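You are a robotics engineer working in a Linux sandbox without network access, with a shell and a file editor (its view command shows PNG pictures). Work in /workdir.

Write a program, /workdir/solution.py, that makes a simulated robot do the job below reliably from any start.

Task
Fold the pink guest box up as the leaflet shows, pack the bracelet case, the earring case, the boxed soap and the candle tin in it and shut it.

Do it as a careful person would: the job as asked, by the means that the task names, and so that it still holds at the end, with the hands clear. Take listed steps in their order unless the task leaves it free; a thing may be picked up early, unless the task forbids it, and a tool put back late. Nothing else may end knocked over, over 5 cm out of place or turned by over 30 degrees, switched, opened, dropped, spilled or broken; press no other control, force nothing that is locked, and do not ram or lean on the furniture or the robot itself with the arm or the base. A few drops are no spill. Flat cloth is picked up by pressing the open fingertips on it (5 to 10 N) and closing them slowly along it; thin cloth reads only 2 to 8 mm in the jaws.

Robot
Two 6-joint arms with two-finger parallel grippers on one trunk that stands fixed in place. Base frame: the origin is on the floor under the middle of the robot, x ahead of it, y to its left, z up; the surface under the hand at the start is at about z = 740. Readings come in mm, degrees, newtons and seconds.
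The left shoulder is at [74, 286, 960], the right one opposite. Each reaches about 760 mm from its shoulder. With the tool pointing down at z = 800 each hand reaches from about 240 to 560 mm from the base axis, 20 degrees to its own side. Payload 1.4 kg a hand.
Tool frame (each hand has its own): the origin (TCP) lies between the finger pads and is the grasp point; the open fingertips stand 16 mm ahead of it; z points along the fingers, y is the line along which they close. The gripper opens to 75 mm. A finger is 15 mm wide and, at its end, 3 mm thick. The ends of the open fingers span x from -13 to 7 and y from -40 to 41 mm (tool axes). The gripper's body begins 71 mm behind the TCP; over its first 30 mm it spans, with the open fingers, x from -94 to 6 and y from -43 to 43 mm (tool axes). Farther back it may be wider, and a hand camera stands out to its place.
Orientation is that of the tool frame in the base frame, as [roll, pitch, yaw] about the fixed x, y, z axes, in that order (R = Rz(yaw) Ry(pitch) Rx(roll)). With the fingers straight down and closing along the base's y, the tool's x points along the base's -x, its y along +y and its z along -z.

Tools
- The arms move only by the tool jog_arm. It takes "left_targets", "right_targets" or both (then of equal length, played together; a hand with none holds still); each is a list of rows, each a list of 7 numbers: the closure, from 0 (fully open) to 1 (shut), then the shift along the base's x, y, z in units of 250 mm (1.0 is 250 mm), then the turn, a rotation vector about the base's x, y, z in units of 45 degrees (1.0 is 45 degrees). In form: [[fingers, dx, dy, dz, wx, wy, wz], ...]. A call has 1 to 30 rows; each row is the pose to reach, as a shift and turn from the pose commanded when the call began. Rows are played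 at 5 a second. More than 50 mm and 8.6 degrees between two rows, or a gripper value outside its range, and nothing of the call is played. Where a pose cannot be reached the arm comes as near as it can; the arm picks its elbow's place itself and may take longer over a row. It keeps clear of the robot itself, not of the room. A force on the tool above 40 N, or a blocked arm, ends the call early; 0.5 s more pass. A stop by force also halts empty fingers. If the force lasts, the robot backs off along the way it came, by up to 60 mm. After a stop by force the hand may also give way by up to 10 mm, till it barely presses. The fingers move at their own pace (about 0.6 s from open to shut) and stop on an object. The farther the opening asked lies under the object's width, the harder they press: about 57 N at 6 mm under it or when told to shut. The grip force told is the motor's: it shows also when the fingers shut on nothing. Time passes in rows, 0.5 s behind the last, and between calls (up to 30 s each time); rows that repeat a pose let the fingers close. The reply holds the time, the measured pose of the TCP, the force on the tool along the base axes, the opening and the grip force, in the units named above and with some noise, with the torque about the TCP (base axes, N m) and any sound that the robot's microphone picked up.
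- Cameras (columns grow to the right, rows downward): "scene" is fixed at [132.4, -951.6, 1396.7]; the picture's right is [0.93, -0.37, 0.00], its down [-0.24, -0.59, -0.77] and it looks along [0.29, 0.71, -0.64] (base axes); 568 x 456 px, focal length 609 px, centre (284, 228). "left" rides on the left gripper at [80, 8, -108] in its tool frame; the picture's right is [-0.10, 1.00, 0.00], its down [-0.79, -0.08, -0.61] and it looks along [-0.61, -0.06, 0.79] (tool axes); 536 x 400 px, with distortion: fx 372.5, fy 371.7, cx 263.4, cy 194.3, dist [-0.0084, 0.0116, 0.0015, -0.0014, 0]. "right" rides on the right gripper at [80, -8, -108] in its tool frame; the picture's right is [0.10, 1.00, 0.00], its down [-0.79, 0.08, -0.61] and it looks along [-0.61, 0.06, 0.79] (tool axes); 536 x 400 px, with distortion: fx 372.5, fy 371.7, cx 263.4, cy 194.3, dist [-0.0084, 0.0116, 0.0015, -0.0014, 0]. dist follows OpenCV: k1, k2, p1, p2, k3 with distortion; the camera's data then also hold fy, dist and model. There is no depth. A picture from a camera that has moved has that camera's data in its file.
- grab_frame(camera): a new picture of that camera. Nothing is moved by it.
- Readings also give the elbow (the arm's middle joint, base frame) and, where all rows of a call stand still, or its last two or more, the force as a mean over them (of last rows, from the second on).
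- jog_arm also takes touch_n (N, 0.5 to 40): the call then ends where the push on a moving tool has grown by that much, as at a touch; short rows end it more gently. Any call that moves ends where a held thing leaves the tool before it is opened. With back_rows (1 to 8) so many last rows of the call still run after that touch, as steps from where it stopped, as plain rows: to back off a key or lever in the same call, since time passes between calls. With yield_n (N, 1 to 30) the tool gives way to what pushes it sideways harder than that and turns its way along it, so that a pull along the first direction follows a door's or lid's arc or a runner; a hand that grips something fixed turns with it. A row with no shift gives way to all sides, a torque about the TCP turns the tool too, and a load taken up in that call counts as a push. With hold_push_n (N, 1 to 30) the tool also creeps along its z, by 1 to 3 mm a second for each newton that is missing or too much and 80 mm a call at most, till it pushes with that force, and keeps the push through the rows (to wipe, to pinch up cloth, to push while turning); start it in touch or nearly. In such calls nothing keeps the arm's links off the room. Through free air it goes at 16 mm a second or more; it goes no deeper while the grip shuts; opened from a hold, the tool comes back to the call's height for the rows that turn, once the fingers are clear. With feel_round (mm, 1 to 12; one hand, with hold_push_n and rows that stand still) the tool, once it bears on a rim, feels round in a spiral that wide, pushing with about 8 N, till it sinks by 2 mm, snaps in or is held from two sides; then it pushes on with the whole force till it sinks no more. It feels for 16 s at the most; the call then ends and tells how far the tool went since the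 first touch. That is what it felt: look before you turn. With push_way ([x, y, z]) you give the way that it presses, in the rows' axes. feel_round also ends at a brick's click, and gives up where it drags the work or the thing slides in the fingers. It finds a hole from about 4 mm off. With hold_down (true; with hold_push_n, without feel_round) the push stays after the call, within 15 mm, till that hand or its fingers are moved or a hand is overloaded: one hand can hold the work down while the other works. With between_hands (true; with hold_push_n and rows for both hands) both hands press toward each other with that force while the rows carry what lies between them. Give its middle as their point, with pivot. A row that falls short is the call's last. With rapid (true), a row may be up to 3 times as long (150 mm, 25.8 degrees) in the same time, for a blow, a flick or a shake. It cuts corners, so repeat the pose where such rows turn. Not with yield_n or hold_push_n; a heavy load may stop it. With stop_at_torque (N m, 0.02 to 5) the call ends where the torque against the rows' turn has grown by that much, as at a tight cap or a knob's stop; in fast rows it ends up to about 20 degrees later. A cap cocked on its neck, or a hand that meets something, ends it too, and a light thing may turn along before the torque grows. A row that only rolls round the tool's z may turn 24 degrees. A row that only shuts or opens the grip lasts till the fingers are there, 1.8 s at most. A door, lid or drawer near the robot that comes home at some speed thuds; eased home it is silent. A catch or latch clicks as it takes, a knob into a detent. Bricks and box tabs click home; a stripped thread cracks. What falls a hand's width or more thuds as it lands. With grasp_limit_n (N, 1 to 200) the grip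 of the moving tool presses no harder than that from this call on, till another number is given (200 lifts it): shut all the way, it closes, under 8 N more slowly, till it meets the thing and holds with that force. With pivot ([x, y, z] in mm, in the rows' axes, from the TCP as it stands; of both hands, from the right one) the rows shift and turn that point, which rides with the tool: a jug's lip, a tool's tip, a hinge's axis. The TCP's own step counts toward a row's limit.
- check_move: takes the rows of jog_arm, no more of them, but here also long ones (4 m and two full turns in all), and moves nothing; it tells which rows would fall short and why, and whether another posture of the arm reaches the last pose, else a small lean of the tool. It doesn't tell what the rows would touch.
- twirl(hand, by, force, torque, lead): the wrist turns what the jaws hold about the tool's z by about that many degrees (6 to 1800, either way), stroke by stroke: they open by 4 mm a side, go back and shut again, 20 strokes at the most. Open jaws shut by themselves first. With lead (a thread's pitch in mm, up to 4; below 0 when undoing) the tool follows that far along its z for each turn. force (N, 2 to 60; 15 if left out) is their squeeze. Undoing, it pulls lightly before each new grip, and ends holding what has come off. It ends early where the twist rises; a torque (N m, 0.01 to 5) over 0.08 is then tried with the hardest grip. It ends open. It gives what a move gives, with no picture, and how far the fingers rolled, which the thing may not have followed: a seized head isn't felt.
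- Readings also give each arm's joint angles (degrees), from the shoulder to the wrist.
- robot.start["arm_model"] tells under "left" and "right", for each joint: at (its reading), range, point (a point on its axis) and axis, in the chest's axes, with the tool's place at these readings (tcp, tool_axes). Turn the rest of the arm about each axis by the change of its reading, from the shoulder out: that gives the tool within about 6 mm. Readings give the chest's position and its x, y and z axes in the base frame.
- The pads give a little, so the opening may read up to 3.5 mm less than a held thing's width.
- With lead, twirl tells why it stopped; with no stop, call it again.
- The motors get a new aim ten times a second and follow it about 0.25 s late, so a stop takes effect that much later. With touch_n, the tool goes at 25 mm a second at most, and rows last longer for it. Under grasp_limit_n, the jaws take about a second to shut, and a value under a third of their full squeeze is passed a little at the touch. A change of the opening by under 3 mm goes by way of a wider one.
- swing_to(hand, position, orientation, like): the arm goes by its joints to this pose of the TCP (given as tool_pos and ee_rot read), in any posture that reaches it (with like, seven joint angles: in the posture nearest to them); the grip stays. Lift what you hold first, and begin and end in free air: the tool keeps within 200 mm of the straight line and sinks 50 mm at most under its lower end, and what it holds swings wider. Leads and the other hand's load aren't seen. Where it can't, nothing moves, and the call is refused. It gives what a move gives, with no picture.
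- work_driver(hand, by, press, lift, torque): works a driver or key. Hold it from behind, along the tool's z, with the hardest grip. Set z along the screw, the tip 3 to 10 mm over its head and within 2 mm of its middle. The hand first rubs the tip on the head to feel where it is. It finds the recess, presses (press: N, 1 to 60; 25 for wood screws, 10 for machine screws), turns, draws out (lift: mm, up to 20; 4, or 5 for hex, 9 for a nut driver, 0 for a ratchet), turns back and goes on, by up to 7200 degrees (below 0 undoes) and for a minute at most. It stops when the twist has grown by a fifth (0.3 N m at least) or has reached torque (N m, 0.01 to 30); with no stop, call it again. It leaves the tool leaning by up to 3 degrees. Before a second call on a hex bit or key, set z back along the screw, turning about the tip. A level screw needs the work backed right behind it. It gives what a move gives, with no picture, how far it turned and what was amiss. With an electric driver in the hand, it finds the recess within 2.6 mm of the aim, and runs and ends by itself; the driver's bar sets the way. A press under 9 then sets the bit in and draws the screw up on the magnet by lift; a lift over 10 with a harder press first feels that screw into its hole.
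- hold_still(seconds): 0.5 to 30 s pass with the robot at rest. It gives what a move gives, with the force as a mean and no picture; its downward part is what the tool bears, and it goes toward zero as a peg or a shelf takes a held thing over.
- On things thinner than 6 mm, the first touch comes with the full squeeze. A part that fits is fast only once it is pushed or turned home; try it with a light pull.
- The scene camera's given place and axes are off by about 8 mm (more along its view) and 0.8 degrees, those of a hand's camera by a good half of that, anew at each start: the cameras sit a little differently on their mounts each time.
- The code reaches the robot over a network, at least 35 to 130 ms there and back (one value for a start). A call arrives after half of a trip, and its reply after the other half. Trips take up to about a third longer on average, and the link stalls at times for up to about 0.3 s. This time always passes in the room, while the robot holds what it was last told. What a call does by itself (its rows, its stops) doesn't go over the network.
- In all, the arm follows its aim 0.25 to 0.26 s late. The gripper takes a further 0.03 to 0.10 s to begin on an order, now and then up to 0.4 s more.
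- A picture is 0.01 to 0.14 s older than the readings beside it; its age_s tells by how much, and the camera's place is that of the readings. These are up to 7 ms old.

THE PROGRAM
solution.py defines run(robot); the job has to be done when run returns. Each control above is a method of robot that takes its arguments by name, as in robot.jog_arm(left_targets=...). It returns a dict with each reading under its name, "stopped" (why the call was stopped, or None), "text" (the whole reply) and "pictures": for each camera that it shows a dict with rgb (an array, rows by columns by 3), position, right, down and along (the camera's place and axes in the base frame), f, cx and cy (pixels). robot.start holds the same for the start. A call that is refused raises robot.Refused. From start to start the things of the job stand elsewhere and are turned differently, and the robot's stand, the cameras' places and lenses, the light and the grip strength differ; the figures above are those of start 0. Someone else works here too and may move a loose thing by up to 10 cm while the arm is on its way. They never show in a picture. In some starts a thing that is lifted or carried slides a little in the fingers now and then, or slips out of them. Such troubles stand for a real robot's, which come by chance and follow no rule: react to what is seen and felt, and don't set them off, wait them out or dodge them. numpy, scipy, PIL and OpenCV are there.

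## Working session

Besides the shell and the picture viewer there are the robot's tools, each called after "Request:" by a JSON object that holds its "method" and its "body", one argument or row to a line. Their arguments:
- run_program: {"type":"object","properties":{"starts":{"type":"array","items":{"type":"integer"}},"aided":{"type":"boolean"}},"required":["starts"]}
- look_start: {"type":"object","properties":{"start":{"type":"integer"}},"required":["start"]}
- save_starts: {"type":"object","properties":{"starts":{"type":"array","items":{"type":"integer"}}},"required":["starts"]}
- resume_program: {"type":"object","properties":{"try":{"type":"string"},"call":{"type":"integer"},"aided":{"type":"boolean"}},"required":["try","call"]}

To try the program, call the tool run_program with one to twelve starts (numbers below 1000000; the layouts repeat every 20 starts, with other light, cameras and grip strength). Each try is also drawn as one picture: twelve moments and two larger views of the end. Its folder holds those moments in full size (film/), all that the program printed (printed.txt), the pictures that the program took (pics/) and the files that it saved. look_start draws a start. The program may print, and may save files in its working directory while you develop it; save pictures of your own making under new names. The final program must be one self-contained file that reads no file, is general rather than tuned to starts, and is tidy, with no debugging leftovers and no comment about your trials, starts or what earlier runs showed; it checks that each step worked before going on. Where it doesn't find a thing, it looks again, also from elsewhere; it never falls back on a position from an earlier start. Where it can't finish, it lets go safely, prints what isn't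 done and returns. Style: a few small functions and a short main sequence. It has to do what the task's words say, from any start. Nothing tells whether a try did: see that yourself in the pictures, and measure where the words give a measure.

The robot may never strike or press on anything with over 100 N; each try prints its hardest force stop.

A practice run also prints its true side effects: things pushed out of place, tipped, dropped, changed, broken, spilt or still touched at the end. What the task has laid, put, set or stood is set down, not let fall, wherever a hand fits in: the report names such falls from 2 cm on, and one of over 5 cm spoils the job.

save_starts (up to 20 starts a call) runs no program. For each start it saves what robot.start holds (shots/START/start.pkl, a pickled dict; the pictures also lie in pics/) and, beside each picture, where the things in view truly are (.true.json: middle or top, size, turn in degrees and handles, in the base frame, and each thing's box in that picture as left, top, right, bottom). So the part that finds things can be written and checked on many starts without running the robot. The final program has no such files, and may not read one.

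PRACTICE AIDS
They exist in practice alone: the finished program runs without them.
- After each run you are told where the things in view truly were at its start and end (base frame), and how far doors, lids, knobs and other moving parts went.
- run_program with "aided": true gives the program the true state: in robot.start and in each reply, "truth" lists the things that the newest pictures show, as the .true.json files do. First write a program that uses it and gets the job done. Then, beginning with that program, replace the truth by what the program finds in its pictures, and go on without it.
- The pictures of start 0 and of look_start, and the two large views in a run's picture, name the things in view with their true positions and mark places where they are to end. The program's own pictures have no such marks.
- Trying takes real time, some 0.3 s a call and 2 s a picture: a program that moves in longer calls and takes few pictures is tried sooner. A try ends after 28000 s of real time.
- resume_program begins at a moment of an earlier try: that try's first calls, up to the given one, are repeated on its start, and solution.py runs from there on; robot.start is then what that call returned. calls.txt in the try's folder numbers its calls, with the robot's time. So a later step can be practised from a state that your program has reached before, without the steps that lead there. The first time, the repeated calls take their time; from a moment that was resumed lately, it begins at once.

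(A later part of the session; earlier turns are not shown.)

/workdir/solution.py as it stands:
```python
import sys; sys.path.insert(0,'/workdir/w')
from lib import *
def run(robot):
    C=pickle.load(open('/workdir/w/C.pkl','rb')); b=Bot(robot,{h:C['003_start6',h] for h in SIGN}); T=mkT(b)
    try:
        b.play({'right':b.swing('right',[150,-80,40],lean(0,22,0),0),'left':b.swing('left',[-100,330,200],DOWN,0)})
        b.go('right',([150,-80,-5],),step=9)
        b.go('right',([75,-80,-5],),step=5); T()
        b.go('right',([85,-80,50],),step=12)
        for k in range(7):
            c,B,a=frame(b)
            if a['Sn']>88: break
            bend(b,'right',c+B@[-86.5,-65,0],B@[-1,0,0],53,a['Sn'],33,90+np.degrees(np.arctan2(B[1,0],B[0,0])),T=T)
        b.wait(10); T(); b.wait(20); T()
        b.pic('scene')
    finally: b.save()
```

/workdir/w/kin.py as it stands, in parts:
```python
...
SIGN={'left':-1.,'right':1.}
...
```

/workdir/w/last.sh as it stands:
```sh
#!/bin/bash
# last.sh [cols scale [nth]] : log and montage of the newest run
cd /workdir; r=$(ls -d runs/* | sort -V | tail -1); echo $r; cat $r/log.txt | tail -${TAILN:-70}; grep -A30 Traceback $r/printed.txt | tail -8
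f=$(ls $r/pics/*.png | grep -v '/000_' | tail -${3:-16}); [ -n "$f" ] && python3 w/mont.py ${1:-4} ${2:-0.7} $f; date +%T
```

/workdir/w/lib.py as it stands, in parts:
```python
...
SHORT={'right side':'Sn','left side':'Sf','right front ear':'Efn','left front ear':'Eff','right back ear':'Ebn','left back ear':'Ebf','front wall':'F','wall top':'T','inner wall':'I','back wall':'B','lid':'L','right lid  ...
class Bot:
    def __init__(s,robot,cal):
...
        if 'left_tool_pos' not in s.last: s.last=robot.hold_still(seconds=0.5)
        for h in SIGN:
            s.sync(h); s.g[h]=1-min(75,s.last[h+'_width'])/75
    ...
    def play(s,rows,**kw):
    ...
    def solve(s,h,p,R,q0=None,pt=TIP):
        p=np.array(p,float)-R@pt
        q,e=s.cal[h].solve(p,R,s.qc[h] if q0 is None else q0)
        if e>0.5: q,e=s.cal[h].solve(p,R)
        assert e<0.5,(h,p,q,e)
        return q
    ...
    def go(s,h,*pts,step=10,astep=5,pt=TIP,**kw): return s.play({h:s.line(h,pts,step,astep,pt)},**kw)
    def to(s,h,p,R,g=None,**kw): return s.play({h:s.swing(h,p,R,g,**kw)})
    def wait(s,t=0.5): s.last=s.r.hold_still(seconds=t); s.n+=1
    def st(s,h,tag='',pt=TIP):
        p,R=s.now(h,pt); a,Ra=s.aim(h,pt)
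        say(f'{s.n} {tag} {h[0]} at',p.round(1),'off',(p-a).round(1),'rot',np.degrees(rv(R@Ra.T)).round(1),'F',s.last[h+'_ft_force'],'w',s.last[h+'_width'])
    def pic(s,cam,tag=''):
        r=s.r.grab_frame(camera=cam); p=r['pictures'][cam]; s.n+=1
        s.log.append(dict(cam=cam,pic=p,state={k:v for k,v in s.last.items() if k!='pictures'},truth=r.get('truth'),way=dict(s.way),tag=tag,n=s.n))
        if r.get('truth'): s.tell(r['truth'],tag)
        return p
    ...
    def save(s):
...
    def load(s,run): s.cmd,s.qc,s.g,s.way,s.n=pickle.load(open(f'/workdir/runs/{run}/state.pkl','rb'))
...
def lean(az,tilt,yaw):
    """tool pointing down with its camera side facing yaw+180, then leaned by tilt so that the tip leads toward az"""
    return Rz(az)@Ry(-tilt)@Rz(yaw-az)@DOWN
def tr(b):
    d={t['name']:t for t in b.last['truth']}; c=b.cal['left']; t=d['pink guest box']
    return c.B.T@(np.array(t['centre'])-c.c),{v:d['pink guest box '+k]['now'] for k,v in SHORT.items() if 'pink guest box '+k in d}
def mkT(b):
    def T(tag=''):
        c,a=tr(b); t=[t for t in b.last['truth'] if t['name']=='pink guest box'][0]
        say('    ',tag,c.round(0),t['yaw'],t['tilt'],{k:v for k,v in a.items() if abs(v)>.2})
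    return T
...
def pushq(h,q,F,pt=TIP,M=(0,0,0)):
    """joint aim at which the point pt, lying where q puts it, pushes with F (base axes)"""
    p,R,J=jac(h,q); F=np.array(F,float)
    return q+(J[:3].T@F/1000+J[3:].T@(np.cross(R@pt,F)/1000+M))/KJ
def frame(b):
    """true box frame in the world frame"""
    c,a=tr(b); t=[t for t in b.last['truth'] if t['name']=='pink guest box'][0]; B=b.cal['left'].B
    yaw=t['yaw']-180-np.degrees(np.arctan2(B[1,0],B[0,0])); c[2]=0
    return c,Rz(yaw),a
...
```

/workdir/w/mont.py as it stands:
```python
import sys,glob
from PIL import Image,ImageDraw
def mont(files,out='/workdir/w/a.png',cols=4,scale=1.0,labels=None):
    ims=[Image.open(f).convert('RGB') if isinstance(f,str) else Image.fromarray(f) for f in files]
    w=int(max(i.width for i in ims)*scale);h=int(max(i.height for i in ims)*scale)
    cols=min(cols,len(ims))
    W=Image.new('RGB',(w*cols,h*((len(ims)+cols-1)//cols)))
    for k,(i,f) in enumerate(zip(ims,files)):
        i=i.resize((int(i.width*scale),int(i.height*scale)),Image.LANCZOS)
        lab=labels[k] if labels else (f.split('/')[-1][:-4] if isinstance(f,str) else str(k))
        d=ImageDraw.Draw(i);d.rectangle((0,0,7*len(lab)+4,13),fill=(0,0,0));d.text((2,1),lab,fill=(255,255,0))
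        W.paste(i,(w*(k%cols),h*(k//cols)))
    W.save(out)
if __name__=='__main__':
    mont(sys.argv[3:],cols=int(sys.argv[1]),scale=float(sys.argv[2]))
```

Request:
{"method": "run_program", "body": {
  "starts": [6],
  "aided": true
}}

```text
start 6: the program crashed; ended at 11 s after 4 calls; force stops 0; side effects: none; picture: runs/020_start6/film.png
truly, at the start (base frame, mm): pink guest box middle [448.0, -28.0, 750.0], turned 179.0 degrees; bracelet case middle [542.0, 348.0, 760.0], turned -179.0 degrees; pink guest box inside top [448.0, -30.0, 752.0], turned 179.0 degrees; earring case middle [311.0, 179.0, 762.0], turned -176.0 degrees; boxed soap middle [405.0, 372.0, 760.0], turned 118.0 degrees; candle tin middle [414.0, -431.0, 762.0], turned -20.0 degrees; pink guest box right front ear middle [338.0, 92.0, 750.0], turned to -0.0 degrees (shut 90.0, open 0.0); pink guest box lid flap middle [441.0, -368.0, 750.0], turned to 0.0 degrees (shut 90.0, open 0.0); pink guest box inner wall middle [452.0, 149.0, 750.0], turned to 0.0 degrees (shut 90.0, open 0.0); pink guest box wall top middle [451.0, 120.0, 750.0], turned to -0.0 degrees (shut 90.0, open 0.0); pink guest box right lid wing middle [340.0, -261.0, 750.0], turned to 0.0 degrees (shut 90.0, open 0.0); pink guest box front wall middle [451.0, 90.0, 750.0], turned to -0.0 degrees (shut 90.0, open 0.0); pink guest box right side middle [335.0, -26.0, 750.0], turned to 0.0 degrees (shut 90.0, open 0.0); pink guest box lid middle [443.0, -259.0, 750.0], turned to 0.0 degrees (shut 90.0, open 0.0); packing board middle [448.0, -50.0, 744.0], turned -91.0 degrees; pink guest box left front ear middle [564.0, 87.0, 750.0], turned to -0.0 degrees (shut 90.0, open 0.0)
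truly, at the end (base frame, mm): pink guest box middle [390.0, -26.0, 751.0], turned 177.0 degrees; bracelet case middle [542.0, 348.0, 760.0], turned -179.0 degrees; pink guest box inside top [390.0, -28.0, 752.0], turned 177.0 degrees; earring case middle [293.0, 184.0, 761.0], turned 174.0 degrees; boxed soap middle [405.0, 372.0, 760.0], turned 118.0 degrees; candle tin middle [414.0, -431.0, 762.0], turned -20.0 degrees; pink guest box left back ear middle [497.0, -149.0, 751.0], turned to 0.1 degrees (shut 90.0, open 0.0); pink guest box left side middle [503.0, -32.0, 751.0], turned to -0.0 degrees (shut 90.0, open 0.0); packing board middle [448.0, -50.0, 744.0], turned -91.0 degrees; pink guest box back wall middle [384.0, -144.0, 751.0], turned to -0.0 degrees (shut 90.0, open 0.0); pink guest box left lid wing middle [481.0, -266.0, 751.0], turned to -0.0 degrees (shut 90.0, open 0.0); pink guest box left front ear middle [509.0, 85.0, 751.0], turned to 0.1 degrees (shut 90.0, open 0.0); pink guest box lid middle [378.0, -257.0, 751.0], turned to 0.0 degrees (shut 90.0, open 0.0); guest box leaflet middle [776.0, -100.0, 873.0], turned -92.0 degrees; pink guest box front wall middle [396.0, 92.0, 751.0], turned to 0.1 degrees (shut 90.0, open 0.0); pink guest box right back ear middle [271.0, -138.0, 751.0], turned to 0.0 degrees (shut 90.0, open 0.0)
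truly, parts that move: pink guest box right front ear turns from 90 (shut) to 0 (open) degrees: -0 at the start, -0 to -0 on the way, -0 at the end; pink guest box lid flap turns from 90 (shut) to 0 (open) degrees: 0 at the start, 0 to 0 on the way, 0 at the end; pink guest box inner wall turns from 90 (shut) to 0 (open) degrees: 0 at the start, 0 to 0 on the way, 0 at the end; pink guest box wall top turns from 90 (shut) to 0 (open) degrees: -0 at the start, -0 to -0 on the way, -0 at the end; pink guest box right lid wing turns from 90 (shut) to 0 (open) degrees: 0 at the start, 0 to 0 on the way, 0 at the end; pink guest box front wall turns from 90 (shut) to 0 (open) degrees: -0 at the start, -0 to 0.1 on the way, 0.1 at the end; pink guest box right side turns from 90 (shut) to 0 (open) degrees: 0 at the start, 0 to 0 on the way, 0 at the end; pink guest box lid turns from 90 (shut) to 0 (open) degrees: 0 at the start, 0 to 0 on the way, 0 at the end
Traceback (most recent call last):
  File "solution.py", line 12, in run
    if a['Sn']>88: break
       ~^^^^^^
KeyError: 'Sn'
```

```bash
cd /workdir; w/last.sh | cut -c1-200
```

```text
runs/020_start6
      [-56.   1.  -1.] 177.0 0 {}
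  File "<frozen runpy>", line 203, in _run_module_as_main
  File "<frozen runpy>", line 88, in _run_code
  File "solution.py", line 12, in run
    if a['Sn']>88: break
       ~^^^^^^
KeyError: 'Sn'
17:15:07
```

```bash
cd /workdir; python3 - <<'E'
s=open('w/lib.py').read()
a=s.index('def tr(b):'); e=s.index('def mkT(b):')
s=s[:a]+'''MEM={}
def tr(b):
    MEM.update({t['name']:t for t in b.last['truth']}); d=MEM; c=b.cal['left']; t=d['pink guest box']
    return c.B.T@(np.array(t['centre'])-c.c),{v:d['pink guest box '+k]['now'] if 'pink guest box '+k in d else 0. for k,v in SHORT.items()}
'''+s[e:]
s=s.replace("t=[t for t in b.last['truth'] if t['name']=='pink guest box'][0]","t=MEM['pink guest box']")
s=s.replace("""{k:v for k,v in a.items() if abs(v)>.2})""","""' '.join(f"{v}={a[v]:.0f}{'' if any(t['name']=='pink guest box '+k for t in b.last['truth']) else '?'}" for k,v in SHORT.items() if abs(a[v])>.6))""")
s=s.replace("s.hist=[]\n","s.hist=[]; MEM.update({t['name']:t for t in s.last.get('truth',[])})\n",1)
open('w/lib.py','w').write(s)
E
python3 w/dry.py 6 -55
```

```text
dry ok
```

Request:
{"method": "run_program", "body": {
  "starts": [6],
  "aided": true
}}

```text
start 6: the program crashed; ended at 73 s after 42 calls; force stops 0; side effects: guest box is still touched; guest box right side is still touched; picture: runs/021_start6/film.png
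truly, at the start (base frame, mm): pink guest box middle [448.0, -28.0, 750.0], turned 179.0 degrees; bracelet case middle [542.0, 348.0, 760.0], turned -179.0 degrees; pink guest box inside top [448.0, -30.0, 752.0], turned 179.0 degrees; earring case middle [311.0, 179.0, 762.0], turned -176.0 degrees; boxed soap middle [405.0, 372.0, 760.0], turned 118.0 degrees; candle tin middle [414.0, -431.0, 762.0], turned -20.0 degrees; pink guest box right front ear middle [338.0, 92.0, 750.0], turned to -0.0 degrees (shut 90.0, open 0.0); pink guest box lid flap middle [441.0, -368.0, 750.0], turned to 0.0 degrees (shut 90.0, open 0.0); pink guest box inner wall middle [452.0, 149.0, 750.0], turned to 0.0 degrees (shut 90.0, open 0.0); pink guest box wall top middle [451.0, 120.0, 750.0], turned to -0.0 degrees (shut 90.0, open 0.0); pink guest box right lid wing middle [340.0, -261.0, 750.0], turned to 0.0 degrees (shut 90.0, open 0.0); pink guest box front wall middle [451.0, 90.0, 750.0], turned to -0.0 degrees (shut 90.0, open 0.0); pink guest box right side middle [335.0, -26.0, 750.0], turned to 0.0 degrees (shut 90.0, open 0.0); pink guest box lid middle [443.0, -259.0, 750.0], turned to 0.0 degrees (shut 90.0, open 0.0); packing board middle [448.0, -50.0, 744.0], turned -91.0 degrees; pink guest box left front ear middle [564.0, 87.0, 750.0], turned to -0.0 degrees (shut 90.0, open 0.0)
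truly, at the end (base frame, mm): pink guest box middle [453.0, -28.0, 750.0], turned 177.0 degrees; bracelet case middle [542.0, 348.0, 760.0], turned -179.0 degrees; pink guest box inside top [453.0, -29.0, 752.0], turned 177.0 degrees; earring case middle [299.0, 184.0, 762.0], turned 174.0 degrees; boxed soap middle [405.0, 372.0, 760.0], turned 118.0 degrees; candle tin middle [414.0, -431.0, 762.0], turned -20.0 degrees; pink guest box right back ear middle [342.0, -140.0, 769.0], turned to 0.1 degrees (shut 90.0, open 0.0); pink guest box right side middle [348.0, -23.0, 769.0], turned to 45.2 degrees (shut 90.0, open 0.0); packing board middle [448.0, -50.0, 744.0], turned -91.0 degrees; pink guest box back wall middle [448.0, -146.0, 751.0], turned to 0.1 degrees (shut 90.0, open 0.0); pink guest box right lid wing middle [339.0, -257.0, 751.0], turned to 0.0 degrees (shut 90.0, open 0.0); pink guest box right front ear middle [353.0, 95.0, 769.0], turned to 0.0 degrees (shut 90.0, open 0.0); pink guest box lid middle [442.0, -259.0, 751.0], turned to -0.1 degrees (shut 90.0, open 0.0); pink guest box front wall middle [458.0, 91.0, 751.0], turned to 0.1 degrees (shut 90.0, open 0.0); pink guest box left back ear middle [560.0, -150.0, 751.0], turned to 0.1 degrees (shut 90.0, open 0.0); pink guest box left side middle [566.0, -33.0, 751.0], turned to 0.2 degrees (shut 90.0, open 0.0)
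truly, parts that move: pink guest box right front ear turns from 90 (shut) to 0 (open) degrees: -0 at the start, -0 to -0 on the way, 0 at the end; pink guest box lid flap turns from 90 (shut) to 0 (open) degrees: 0 at the start, 0 to 0 on the way, 0 at the end; pink guest box inner wall turns from 90 (shut) to 0 (open) degrees: 0 at the start, 0 to 0 on the way, 0 at the end; pink guest box wall top turns from 90 (shut) to 0 (open) degrees: -0 at the start, -0 to -0 on the way, -0 at the end; pink guest box right lid wing turns from 90 (shut) to 0 (open) degrees: 0 at the start, 0 to 0 on the way, 0 at the end; pink guest box front wall turns from 90 (shut) to 0 (open) degrees: -0 at the start, -0 to 0.2 on the way, 0.1 at the end; pink guest box right side turns from 90 (shut) to 0 (open) degrees: 0 at the start, 0 to 73.2 on the way, 45.2 at the end; pink guest box lid turns from 90 (shut) to 0 (open) degrees: 0 at the start, -0.1 to 0.1 on the way, -0.1 at the end
Traceback (most recent call last):
  File "solution.py", line 13, in run
    bend(b,'right',c+B@[-86.5,-65,0],B@[-1,0,0],53,a['Sn'],33,90+np.degrees(np.arctan2(B[1,0],B[0,0])),T=T)
    ~~~~^^^^^^^^^^^^^^^^^^^^^^^^^^^^^^^^^^^^^^^^^^^^^^^^^^^^^^^^^^^^^^^^^^^^^^^^^^^^^^^^^^^^^^^^^^^^^^^^^^^
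  File "/workdir/w/lib.py", line 126, in bend
    b.play({h:[row(0,t,w-t/8,N,1) for t in np.linspace(-2.5,tmax,4)[1:]]},rapid=True); b.st(h,'top'); T('top')
               ~~~^^^^^^^^^^^^^^^
  File "/workdir/w/lib.py", line 120, in row
    return pushq(h,b.solve(h,I+[0,0,z],R,pt=pt),[0,0,-N],pt,ax*M),1-w/75 if g is None else g
                   ~~~~~~~^^^^^^^^^^^^^^^^^^^^^
  File "/workdir/w/lib.py", line 50, in solve
    assert e<0.5,(h,p,q,e)
           ^^^^^
AssertionError: ('right', array([-72.77, -62.53,  26.5 ]), array([ 31.41,  70.12,  48.  ,  87.59,  71.58, -57.42]), 13.825537718662243)
```

```bash
cd /workdir; w/last.sh | cut -c1-200
```

```text
runs/021_start6
      [-55.   1.  -1.] 177.0 0 
7 shut r at [-164.9  -62.7   -4.4] off [27.1 10.3 24.2] rot [ 0.6 -6.6  0.3] F [-0.2, -0.1, 16.9] w 69.0
      [-57.   1.  -2.] 177.0 0 
8 top r at [-152.5  -61.5   10.8] off [-15.3  -7.9  42. ] rot [-3.5  3.9 -1.5] F [-5.3, -2.9, 15.3] w 49.5
     top [-55.   1.  -2.] 177.0 0 Sn=17
     eased [-55.   1.  -2.] 177.0 0 Sn=17
     set [-55.   1.  -2.] 177.0 0 Sn=17
14 shut r at [-161.9  -63.5   -4.2] off [26.2  9.6 24.9] rot [ 0.8 -6.5  0.5] F [-0.9, -0.6, 15.3] w 66.5
      [-55.   1.  -2.] 177.0 0 Sn=18
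15 top r at [-155.2  -62.    12.2] off [-23.6  -8.3  45. ] rot [-3.7  5.5 -1.8] F [3.2, 3.9, 14.0] w 52.1
     top [-47.   1.  -2.] 177.0 0 Sn=45
     eased [-44.   1.  -2.] 177.0 0 Sn=26
     set [-39.   1.  -1.] 177.0 0 Sn=24
21 shut r at [-143.9  -62.1   -4.4] off [28.1 11.1 26.9] rot [ 0.9 -7.   0.5] F [-1.3, -1.4, 16.2] w 67.6
      [-40.   1.  -2.] 177.0 0 Sn=24
22 top r at [-135.4  -61.    13.1] off [-20.5  -7.1  48.1] rot [-3.8  4.  -1.9] F [-7.9, -1.1, 8.2] w 56.4
     top [-37.   1.  -1.] 177.0 0 Sn=64
     eased [-29.   1.  -2.] 177.0 0 Sn=39
     set [-24.   1.  -2.] 177.0 0 Sn=30
28 shut r at [-127.9  -61.2   -4.4] off [29.1 11.9 29. ] rot [ 0.9 -7.3  0.7] F [2.2, 1.8, 15.1] w 62.3
      [-24.   1.  -2.] 177.0 0 Sn=30
29 top r at [-121.8  -60.7   10.6] off [-24.7  -6.8  50. ] rot [-3.7  5.1 -1.8] F [-0.1, 1.9, 13.3] w 46.4
     top [-19.   2.  -2.] 177.0 0 Sn=68
     eased [-17.   2.  -2.] 177.0 0 Sn=52
     set [-10.   1.  -2.] 177.0 0 Sn=33
35 shut r at [-112.6  -63.1   -4.5] off [30.8 10.8 30.8] rot [ 0.8 -7.3  0.6] F [-3.7, -2.8, 17.1] w 62.0
      [-11.   1.  -2.] 177.0 0 Sn=34
36 top r at [-114.   -61.8   10.6] off [-30.6  -6.9  52.3] rot [-3.7  7.3 -2. ] F [6.2, 4.1, 12.5] w 39.6
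     top [-11.   1.  -2.] 177.0 0 Sn=73
     eased [-10.   1.  -2.] 177.0 0 Sn=63
     set [ 6.  0. -2.] 177.0 0 Sn=35
42 shut r at [-94.5 -62.3  -4.9] off [34.  12.4 32.7] rot [ 0.8 -8.   0.9] F [-2.5, -3.2, 16.3] w 53.7
      [ 5.  0. -2.] 177.0 0 Sn=45
               ~~~^^^^^^^^^^^^^^^
  File "/workdir/w/lib.py", line 120, in row
    return pushq(h,b.solve(h,I+[0,0,z],R,pt=pt),[0,0,-N],pt,ax*M),1-w/75 if g is None else g
                   ~~~~~~~^^^^^^^^^^^^^^^^^^^^^
  File "/workdir/w/lib.py", line 50, in solve
    assert e<0.5,(h,p,q,e)
           ^^^^^
AssertionError: ('right', array([-72.77, -62.53,  26.5 ]), array([ 31.41,  70.12,  48.  ,  87.59,  71.58, -57.42]), 13.825537718662243)
17:18:20
```

```bash
cd /workdir; tail -8 runs/021_start6/calls.txt; cat > solution.py <<'E'
import sys; sys.path.insert(0,'/workdir/w')
from lib import *
def run(robot):
    C=pickle.load(open('/workdir/w/C.pkl','rb')); b=Bot(robot,{h:C['003_start6',h] for h in SIGN}); T=mkT(b)
    try:
        b.g['right']=1
        b.to('right',[-150,-30,70],lean(90,25,90),1)
        c,B,a=frame(b); RL=lean(-90,38,-90); H=c+B@[55,-10,0]
        b.to('left',H+[0,0,40],RL,1); b.go('left',(H+[0,0,2],),step=9)
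        qh=b.solve('left',H,RL)
        b.play({'left':[(pushq('left',qh,[0,0,-n]),1) for n in (4,8,12,16)]}); b.st('left'); T()
        def row(th,F=1):
            t=np.radians(th); d=np.array([-np.cos(t),0,np.sin(t)]); n=np.array([np.sin(t),0,np.cos(t)])
            k=np.clip((th-80)/30,0,1); p=(53*d+[-7,0,-14])*(1-k)+k*(40*d-3*n)
            q=b.solve('right',c+B@(p+[-86.5,-30,-1]),lean(90,25,90))
            return pushq('right',q,F*(3*n-(3*d if th<70 else 0))),1
        for top,hold in ((90,0),(130,0),(176,0),(176,20)):
            c,B,a=frame(b); t0=a['Sn']-12
            b.play({'right':[row(t,0) for t in np.linspace(t0-6,t0,3)]}) if top>90 else b.go('right',(c+B@[-150,-30,8],),step=12)
            b.play({'right':[row(t) for t in np.linspace(t0+6,top,int((top-t0)/8))]}); b.st('right',top); T('top')
            if hold: b.wait(hold); T('held')
            b.play({'right':[row(t,0) for t in np.linspace(top,top*.35,int(top/16))]}); T('set')
            b.wait(4); T()
        b.wait(20); T()
        b.pic('scene')
    finally: b.save()
E
python3 w/dry.py 6
```

```text
35 60.8 s jog_arm
36 62.8 s jog_arm
37 64.8 s jog_arm
38 66.2 s jog_arm
39 67.6 s jog_arm
40 69.0 s jog_arm
41 71.2 s jog_arm
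42 73.2 s jog_armTraceback (most recent call last):
  File "/workdir/w/dry.py", line 29, in <module>
    runpy.run_path('/workdir/solution.py')['run'](Fake(int(sys.argv[1]))); print('dry ok')
    ~~~~~~~~~~~~~~~~~~~~~~~~~~~~~~~~~~~~~~~~~~~~~^^^^^^^^^^^^^^^^^^^^^^^^
  File "/workdir/solution.py", line 19, in run
    b.play({'right':[row(t,0) for t in np.linspace(t0-6,t0,3)]}) if top>90 else b.go('right',(c+B@[-150,-30,8],),step=12)
    ~~~~~~^^^^^^^^^^^^^^^^^^^^^^^^^^^^^^^^^^^^^^^^^^^^^^^^^^^^^^
  File "/workdir/w/lib.py", line 33, in play
    s.last=s.r.jog_arm(**a,**kw); s.n+=1
           ~~~~~~~~~~~^^^^^^^^^^
  File "/workdir/w/dry.py", line 21, in jog_arm
    assert np.linalg.norm(p-pp)<50*k and np.degrees(np.linalg.norm(rv(R@RR.T)))<8.6*k,('row too long',h,i,np.linalg.norm(p-pp),np.degrees(np.linalg.norm(rv(R@RR.T))))
           ^^^^^^^^^^^^^^^^^^^^^^^^^^^^^^^^^^^^^^^^^^^^^^^^^^^^^^^^^^^^^^^^^^^^^^^^^^
AssertionError: ('row too long', 'right', 0, np.float64(55.61227262241869), np.float64(0.05312739785691344))
```

Request:
{"method": "resume_program", "body": {
  "try": "021_start6",
  "call": 39,
  "aided": true
}}

```text
start 6: the program crashed; ended at 99 s after 13 calls; force stops 1, the hardest at 40 N; side effects: none; picture: runs/022_start6/film.png
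truly, at the start (base frame, mm): pink guest box middle [448.0, -28.0, 750.0], turned 179.0 degrees; bracelet case middle [542.0, 348.0, 760.0], turned -179.0 degrees; pink guest box inside top [448.0, -30.0, 752.0], turned 179.0 degrees; earring case middle [311.0, 179.0, 762.0], turned -176.0 degrees; boxed soap middle [405.0, 372.0, 760.0], turned 118.0 degrees; candle tin middle [414.0, -431.0, 762.0], turned -20.0 degrees; pink guest box right front ear middle [338.0, 92.0, 750.0], turned to -0.0 degrees (shut 90.0, open 0.0); pink guest box lid flap middle [441.0, -368.0, 750.0], turned to 0.0 degrees (shut 90.0, open 0.0); pink guest box inner wall middle [452.0, 149.0, 750.0], turned to 0.0 degrees (shut 90.0, open 0.0); pink guest box wall top middle [451.0, 120.0, 750.0], turned to -0.0 degrees (shut 90.0, open 0.0); pink guest box right lid wing middle [340.0, -261.0, 750.0], turned to 0.0 degrees (shut 90.0, open 0.0); pink guest box front wall middle [451.0, 90.0, 750.0], turned to -0.0 degrees (shut 90.0, open 0.0); pink guest box right side middle [335.0, -26.0, 750.0], turned to 0.0 degrees (shut 90.0, open 0.0); pink guest box lid middle [443.0, -259.0, 750.0], turned to 0.0 degrees (shut 90.0, open 0.0); packing board middle [448.0, -50.0, 744.0], turned -91.0 degrees; pink guest box left front ear middle [564.0, 87.0, 750.0], turned to -0.0 degrees (shut 90.0, open 0.0)
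truly, at the end (base frame, mm): pink guest box middle [389.0, -26.0, 751.0], turned 177.0 degrees; bracelet case middle [542.0, 348.0, 760.0], turned -179.0 degrees; pink guest box inside top [389.0, -27.0, 752.0], turned 177.0 degrees; earring case middle [292.0, 184.0, 761.0], turned 174.0 degrees; boxed soap middle [405.0, 372.0, 760.0], turned 118.0 degrees; candle tin middle [414.0, -431.0, 762.0], turned -20.0 degrees; packing board middle [448.0, -50.0, 744.0], turned -91.0 degrees; pink guest box right side middle [276.0, -20.0, 750.0], turned to -2.2 degrees (shut 90.0, open 0.0); pink guest box left side middle [502.0, -31.0, 751.0], turned to 0.7 degrees (shut 90.0, open 0.0); pink guest box right back ear middle [271.0, -137.0, 750.0], turned to 1.0 degrees (shut 90.0, open 0.0); pink guest box left back ear middle [496.0, -149.0, 751.0], turned to 0.6 degrees (shut 90.0, open 0.0); pink guest box back wall middle [383.0, -144.0, 751.0], turned to -0.2 degrees (shut 90.0, open 0.0); pink guest box left front ear middle [508.0, 86.0, 751.0], turned to 0.0 degrees (shut 90.0, open 0.0); pink guest box front wall middle [395.0, 92.0, 751.0], turned to 0.0 degrees (shut 90.0, open 0.0); pink guest box right front ear middle [283.0, 97.0, 750.0], turned to 0.9 degrees (shut 90.0, open 0.0); pink guest box wall top middle [397.0, 122.0, 751.0], turned to 0.0 degrees (shut 90.0, open 0.0)
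truly, parts that move: pink guest box right front ear turns from 90 (shut) to 0 (open) degrees: -0 at the start, -0 to 0.9 on the way, 0.9 at the end; pink guest box lid flap turns from 90 (shut) to 0 (open) degrees: 0 at the start, 0 to 0 on the way, 0 at the end; pink guest box inner wall turns from 90 (shut) to 0 (open) degrees: 0 at the start, 0 to 0 on the way, 0 at the end; pink guest box wall top turns from 90 (shut) to 0 (open) degrees: -0 at the start, -0 to -0 on the way, 0 at the end; pink guest box right lid wing turns from 90 (shut) to 0 (open) degrees: 0 at the start, 0 to 0 on the way, 0 at the end; pink guest box front wall turns from 90 (shut) to 0 (open) degrees: -0 at the start, -0 to 0.2 on the way, 0 at the end; pink guest box right side turns from 90 (shut) to 0 (open) degrees: 0 at the start, -11.5 to 10.6 on the way, -2.2 at the end; pink guest box lid turns from 90 (shut) to 0 (open) degrees: 0 at the start, -0.2 to 0 on the way, -0 at the end
Traceback (most recent call last):
  File "solution.py", line 19, in run
    b.play({'right':[row(t,0) for t in np.linspace(t0-6,t0,3)]}) if top>90 else b.go('right',(c+B@[-150,-30,8],),step=12)
    ~~~~~~^^^^^^^^^^^^^^^^^^^^^^^^^^^^^^^^^^^^^^^^^^^^^^^^^^^^^^
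  File "/workdir/w/lib.py", line 33, in play
    s.last=s.r.jog_arm(**a,**kw); s.n+=1
           ~~~~~~~~~~~^^^^^^^^^^
Refused: row 1 steps farther than a row can; nothing moved
```

```bash
cd /workdir; w/last.sh | cut -c1-200
```

```text
runs/022_start6
4  l at [-3.2 -9.  -1.7] off [ 50.7 -51.2  66.3] rot [-11.8  -9.4  -1.5] F [0.4, -0.8, 14.8] w 0.0
      [-59.   1.  -2.] 177.0 0 Sn=1 Ebn=1
6 90 r at [-131.   -20.2   49. ] off [0.5 0.5 4. ] rot [ 0.2 -0.8 -0.4] F [-2.4, -1.1, -0.3] w 0.0
     top [-59.   1.  -2.] 177.0 0 Ebn=1
     set [-59.   1.  -2.] 177.0 0 Ebn=1
      [-59.   1.  -2.] 177.0 0 Ebn=1
   ! 9 ['stops so far: 1, the hardest at 40 N', 'stopped in row 3 (right hand): the force on the tool passed its limit at 40 N (the readings are from after the stop); the commanded pose is now the mea
   ! 10 ['stops so far: 1, the hardest at 40 N']
10 130 r at [-111.2  -27.2   29.8] off [-1.   0.4 -2.1] rot [-0.3 -0.3 -0. ] F [-3.4, -1.9, 1.2] w 0.0
     top [-59.   1.  -1.] 177.0 0 Sn=-2 Sf=1 Efn=1 Ebn=1
   ! 11 ['stops so far: 1, the hardest at 40 N']
     set [-59.   1.  -1.] 177.0 0 Sn=-2 Sf=1 Efn=1 Ebn=1
      [-59.   1.  -1.] 177.0 0 Sn=-2 Sf=1 Efn=1 Ebn=1
    s.last=s.r.jog_arm(**a,**kw); s.n+=1
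           ~~~~~~~~~~~^^^^^^^^^^
           ~~~~~~~~~~~~^^
Refused: row 1 steps farther than a row can; nothing moved
17:22:16ls: cannot access 'runs/022_start6/pics/*.png': No such file or directory
```

```bash
cd /workdir; ls; ls w runs; cat w/lib.py; cat w/kin.py
```

```text
pics
runs
shots
solution.py
start0
w
runs:
002_start0
003_start17
003_start6
004_start17
005_start17
006_start17
007_start6
008_start6
009_start6
010_start6
011_start6
012_start6
013_start6
014_start6
015_start6
016_start6
017_start6
018_start6
019_start6
020_start6
021_start6
022_start6

w:
C.pkl
__pycache__
a.png
b.png
cal.py
dry.py
geo.py
kin.py
kin0.py
last.sh
lib.py
lib0.py
mont.py
rect.py
t1.py
t10.py
t2.py
t3.py
t4.py
t5.py
t6.py
t7.py
t8.py
t9.py
tr.py
vis0.py
import numpy as np, pickle, time, os
from cal import *
TIP=np.array([0,0,15.5])
LAG=np.array([.1,.33,.2,.16,.18,.25])
LOG=open('log.txt','a') if 'runs' in os.getcwd() else None
def say(*a):
    print(*a,file=LOG,flush=True)
def slerp(R0,R1,t): return rot(rv(R1@R0.T)*t)@R0
def ang(R0,R1): return np.degrees(np.linalg.norm(rv(R1@R0.T)))
SHORT={'right side':'Sn','left side':'Sf','right front ear':'Efn','left front ear':'Eff','right back ear':'Ebn','left back ear':'Ebf','front wall':'F','wall top':'T','inner wall':'I','back wall':'B','lid':'L','right lid wing':'Wn','left lid wing':'Wf','lid flap':'P'}
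class Bot:
    def __init__(s,robot,cal):
        s.r=robot; s.last=robot.start; s.cal=cal; s.cmd={}; s.g={}; s.log=[]; s.n=0; s.way={h:np.zeros(6) for h in SIGN}; s.qc={}; s.hist=[]; MEM.update({t['name']:t for t in s.last.get('truth',[])})
        if 'left_tool_pos' not in s.last: s.last=robot.hold_still(seconds=0.5)
        for h in SIGN:
            s.sync(h); s.g[h]=1-min(75,s.last[h+'_width'])/75
    def sync(s,h):
        s.cmd[h]=pose(s.last,h); s.qc[h]=s.q(h)
    def q(s,h): return ik(h,*pose(s.last,h),joints(s.last,h))[0]
    def now(s,h,pt=TIP):
        p,R=s.cal[h].tool(s.q(h),s.way[h]); return p+R@pt,R
    def aim(s,h,pt=TIP):
        p,R=s.cal[h].tool(s.qc[h]); return p+R@pt,R
    def play(s,rows,**kw):
        n=max(len(v) for v in rows.values())
        rows={h:v+[v[-1]]*(n-len(v)) for h,v in rows.items()}
        for i in range(0,n,30):
            a={}
            for h,v in rows.items():
                p0,R0=s.cmd[h]; a[h+'_targets']=[]
                for q,g in v[i:i+30]:
                    p,R=fk(h,q); a[h+'_targets'].append([float(g),*((p-p0)/250).tolist(),*(rv(R@R0.T)/(np.pi/4)).tolist()])
            s.last=s.r.jog_arm(**a,**kw); s.n+=1
            for h,v in rows.items():
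                for q,g in v[i:i+30]:
                    s.way[h]=np.clip(s.way[h]+(q-s.qc[h])/0.4,-1,1); s.qc[h]=q; s.g[h]=g
                s.cmd[h]=fk(h,q)
            s.hist.append((dict(s.qc),{k:v for k,v in s.last.items() if k!='pictures'}))
            extra=[l for l in s.last['text'].split('\n') if not l.startswith(('t:','left_','right_','chest','left joints','right joints'))]
            if extra: say('   !',s.n,extra)
            if s.last['stopped'] or 'out of reach' in s.last['text']:
                for h in rows:
                    if s.last['stopped'] or h+' hand out of reach' in s.last['text']: s.sync(h)
                break
        return s.last
    def solve(s,h,p,R,q0=None,pt=TIP):
        p=np.array(p,float)-R@pt
        q,e=s.cal[h].solve(p,R,s.qc[h] if q0 is None else q0)
        if e>0.5: q,e=s.cal[h].solve(p,R)
        assert e<0.5,(h,p,q,e)
        return q
    def swing(s,h,p,R,g=None,step=35,astep=7.5,pt=TIP):
        g=s.g[h] if g is None else g
        q0=s.qc[h]; q1=s.solve(h,p,R,pt=pt); n=2
        while True:
            Q=[q0+(q1-q0)*t for t in np.linspace(0,1,n)]; P=[fk(h,q) for q in Q]
            if all(np.linalg.norm(a[0]-b[0])<step and ang(a[1],b[1])<astep for a,b in zip(P,P[1:])): break
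            n+=1
        return [(q,g) for q in Q[1:]]
    def line(s,h,pts,step=10,astep=5,pt=TIP):
        """pts: list of (p,R or None,g or None)"""
        p0,R0=s.aim(h,pt); g0=s.g[h]; q=s.qc[h]; rows=[]
        for w in pts:
            p=np.array(w[0],float); R=w[1] if len(w)>1 and w[1] is not None else R0; g=w[2] if len(w)>2 else g0
            n=max(1,int(np.ceil(max(np.linalg.norm(p-p0)/step,ang(R0,R)/astep)-1e-3)))
            for t in np.arange(1,n+1)/n:
                q=s.solve(h,p0+(p-p0)*t,slerp(R0,R,t),q,pt); rows.append((q,g0+(g-g0)*t))
            p0,R0,g0=p,R,g
        return rows
    def go(s,h,*pts,step=10,astep=5,pt=TIP,**kw): return s.play({h:s.line(h,pts,step,astep,pt)},**kw)
    def to(s,h,p,R,g=None,**kw): return s.play({h:s.swing(h,p,R,g,**kw)})
    def wait(s,t=0.5): s.last=s.r.hold_still(seconds=t); s.n+=1
    def st(s,h,tag='',pt=TIP):
        p,R=s.now(h,pt); a,Ra=s.aim(h,pt)
        say(f'{s.n} {tag} {h[0]} at',p.round(1),'off',(p-a).round(1),'rot',np.degrees(rv(R@Ra.T)).round(1),'F',s.last[h+'_ft_force'],'w',s.last[h+'_width'])
    def pic(s,cam,tag=''):
        r=s.r.grab_frame(camera=cam); p=r['pictures'][cam]; s.n+=1
        s.log.append(dict(cam=cam,pic=p,state={k:v for k,v in s.last.items() if k!='pictures'},truth=r.get('truth'),way=dict(s.way),tag=tag,n=s.n))
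        if r.get('truth'): s.tell(r['truth'],tag)
        return p
    def tell(s,truth,tag=''):
        d={t['name']:t for t in truth}; c=s.cal['left']; out=''
        if 'pink guest box' in d:
            t=d['pink guest box']; out=f"box {(c.B.T@(np.array(t['centre'])-c.c)).round(0)} yaw {t['yaw']} tilt {t['tilt']}"
        say(f'{s.n} {tag} TRUE',out,' '.join(f"{v}={d['pink guest box '+k]['now']:.1f}" for k,v in SHORT.items() if 'pink guest box '+k in d))
    def save(s):
        pickle.dump(s.log,open('log.pkl','wb')); pickle.dump(s.hist,open('hist.pkl','wb')); pickle.dump((s.cmd,s.qc,s.g,s.way,s.n),open('state.pkl','wb'))
    def load(s,run): s.cmd,s.qc,s.g,s.way,s.n=pickle.load(open(f'/workdir/runs/{run}/state.pkl','rb'))
def tool(z,y):
    z=np.array(z,float); z/=np.linalg.norm(z); y=np.array(y,float); y-=z*(y@z); y/=np.linalg.norm(y)
    return np.array([np.cross(y,z),y,z]).T
def lean(az,tilt,yaw):
    """tool pointing down with its camera side facing yaw+180, then leaned by tilt so that the tip leads toward az"""
    return Rz(az)@Ry(-tilt)@Rz(yaw-az)@DOWN
MEM={}
def tr(b):
    MEM.update({t['name']:t for t in b.last['truth']}); d=MEM; c=b.cal['left']; t=d['pink guest box']
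    return c.B.T@(np.array(t['centre'])-c.c),{v:d['pink guest box '+k]['now'] if 'pink guest box '+k in d else 0. for k,v in SHORT.items()}
def mkT(b):
    def T(tag=''):
        c,a=tr(b); t=MEM['pink guest box']
        say('    ',tag,c.round(0),t['yaw'],t['tilt'],' '.join(f"{v}={a[v]:.0f}{'' if any(t['name']=='pink guest box '+k for t in b.last['truth']) else '?'}" for k,v in SHORT.items() if abs(a[v])>.6))
    return T
KJ=np.array([1.35,1.35,1.35,.2,.2,.2])
def pushq(h,q,F,pt=TIP,M=(0,0,0)):
    """joint aim at which the point pt, lying where q puts it, pushes with F (base axes)"""
    p,R,J=jac(h,q); F=np.array(F,float)
    return q+(J[:3].T@F/1000+J[3:].T@(np.cross(R@pt,F)/1000+M))/KJ
def frame(b):
    """true box frame in the world frame"""
    c,a=tr(b); t=MEM['pink guest box']; B=b.cal['left'].B
    yaw=t['yaw']-180-np.degrees(np.arctan2(B[1,0],B[0,0])); c[2]=0
    return c,Rz(yaw),a
def bend(b,h,O,u,L,th0,tmax,yaw,N=18,P=14,T=None,dmax=22):
    """O on the crease, u outward; one squeeze-and-tilt"""
    ax=np.cross(u,[0,0,1.]); R0=lean(0,0,yaw); s=-np.sign(R0[:,1]@u)
    ext=L*np.cos(np.radians(min(th0,90))); d=min(70-ext,dmax); w=ext+d; I=O-u*d; wo=min(75,w+8)
    def row(z,tau,w,N,g=None,M=0):
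        R=rot(ax*np.radians(tau))@R0; pt=np.array([0,s*w/2,15.5])
        return pushq(h,b.solve(h,I+[0,0,z],R,pt=pt),[0,0,-N],pt,ax*M),1-w/75 if g is None else g
    top=max(25,L*np.sin(np.radians(min(th0,90)))+15)
    b.to(h,I+u*wo/2+[0,0,top],rot(ax*np.radians(-2.5))@R0,1-wo/75)
    b.play({h:[row(z,-2.5,wo,0) for z in np.linspace(top,0,6)[1:]]+[row(0,-2.5,wo,N*k/3,M=-.12) for k in (1,2,3)]})
    b.play({h:[row(0,-2.5,w,N,1,M=-.12)]*3},grasp_limit_n=P); b.st(h,'shut'); T()
    w=min(w,b.last[h+'_width'])
    b.play({h:[row(0,t,w-t/8,N,1) for t in np.linspace(-2.5,tmax,4)[1:]]},rapid=True); b.st(h,'top'); T('top')
    w=b.last[h+'_width']; t=tmax-18
    b.play({h:[row(0,tmax-6,w+1,N,1),row(0,tmax-12,w+2,N*.7,1),row(0,t,w+3,N*.4,1)]}); w=b.last[h+'_width']; T('eased')
    wo=min(75,w+20)
    b.play({h:[row(1,t,w,0,1),row(2,t,w+6,0),row(3,t,wo,0),row(6,t,wo,0)]})
    p,R=b.aim(h); b.go(h,(p-R[:,2]*65,),step=20); T('set')
import numpy as np
from scipy.spatial.transform import Rotation as Rot
np.set_printoptions(precision=2,suppress=True,linewidth=160)
SIGN={'left':-1.,'right':1.}
LO=np.array([-148,-88,2,-88,2,-118.]); HI=np.array([173,118,175,88,178,118.])
def chain(h):
    s=SIGN[h]; y=-300*s
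    ax=np.array([[0,0,s],[0,1,0],[0,1,0],[0,1,0],[s,0,0],[0,0,s]],float)
    pt=np.array([[60,y,960],[80,y,960],[80,y,1224],[20,y,1469],[20,y,1543],[20,y,1578]],float)
    return ax,pt,np.array([64,y,1709.3])
CH={h:chain(h) for h in SIGN}
def rot(v):
    v=np.asarray(v,float); a=np.sqrt(v@v)
    if a<1e-12: return np.eye(3)
    x,y,z=v/a; K=np.array([[0,-z,y],[z,0,-x],[-y,x,0]])
    return np.eye(3)+np.sin(a)*K+(1-np.cos(a))*K@K
def rv(R): return Rot.from_matrix(R).as_rotvec()
def Rx(d): return rot([np.radians(d),0,0])
def Ry(d): return rot([0,np.radians(d),0])
def Rz(d): return rot([0,0,np.radians(d)])
def fk(h,q,full=False):
    ax,pt,tcp=CH[h]; R=np.eye(3); t=np.zeros(3); A=[];P=[]
    qq=np.radians(np.asarray(q,float)-[0,0,0,0,90,0])
    for a,p,x in zip(ax,pt,qq):
        A.append(R@a);P.append(R@p+t)
        M=rot(a*x); t=t+R@(p-M@p); R=R@M
    p=R@tcp+t
    if full: return p,R,np.array(A),np.array(P)
    return p,R
def jac(h,q):
    p,R,A,P=fk(h,q,True)
    return p,R,np.vstack([np.cross(A,p-P).T,A.T])
def ik(h,p,R,q0=None,it=40):
    if q0 is None:
        s=SIGN[h]; az=np.degrees(np.arctan2(p[1]+300*s,p[0]-60))*s
        q0=[az,30,90,50,90,az]
    q=np.array(q0,float)
    for _ in range(it):
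        pp,RR,J=jac(h,q)
        e=np.r_[p-pp,200*rv(R@RR.T)]; J[3:]*=200
        if e@e<1e-4: break
        d=np.degrees(np.linalg.solve(J.T@J+25*np.eye(6),J.T@e))
        d*=min(1,20/max(1e-9,abs(d).max()))
        q=np.clip(q+d,LO,HI)
    return q,float(np.linalg.norm(e))
DOWN=np.diag([-1.,1,-1])
def joints(r,h): return np.delete(np.array(r[h+'_joint angles']),2)
def pose(r,h): return np.array(r[h+'_tool_pos']),Rot.from_euler('xyz',r[h+'_ee_rot'],degrees=True).as_matrix()
def orient(az,tilt,roll=0):
    """fingers lean from straight down by tilt toward azimuth az; roll 0 has the camera behind/below"""
    return Rz(az)@Ry(-tilt)@DOWN@Rz(roll)
```

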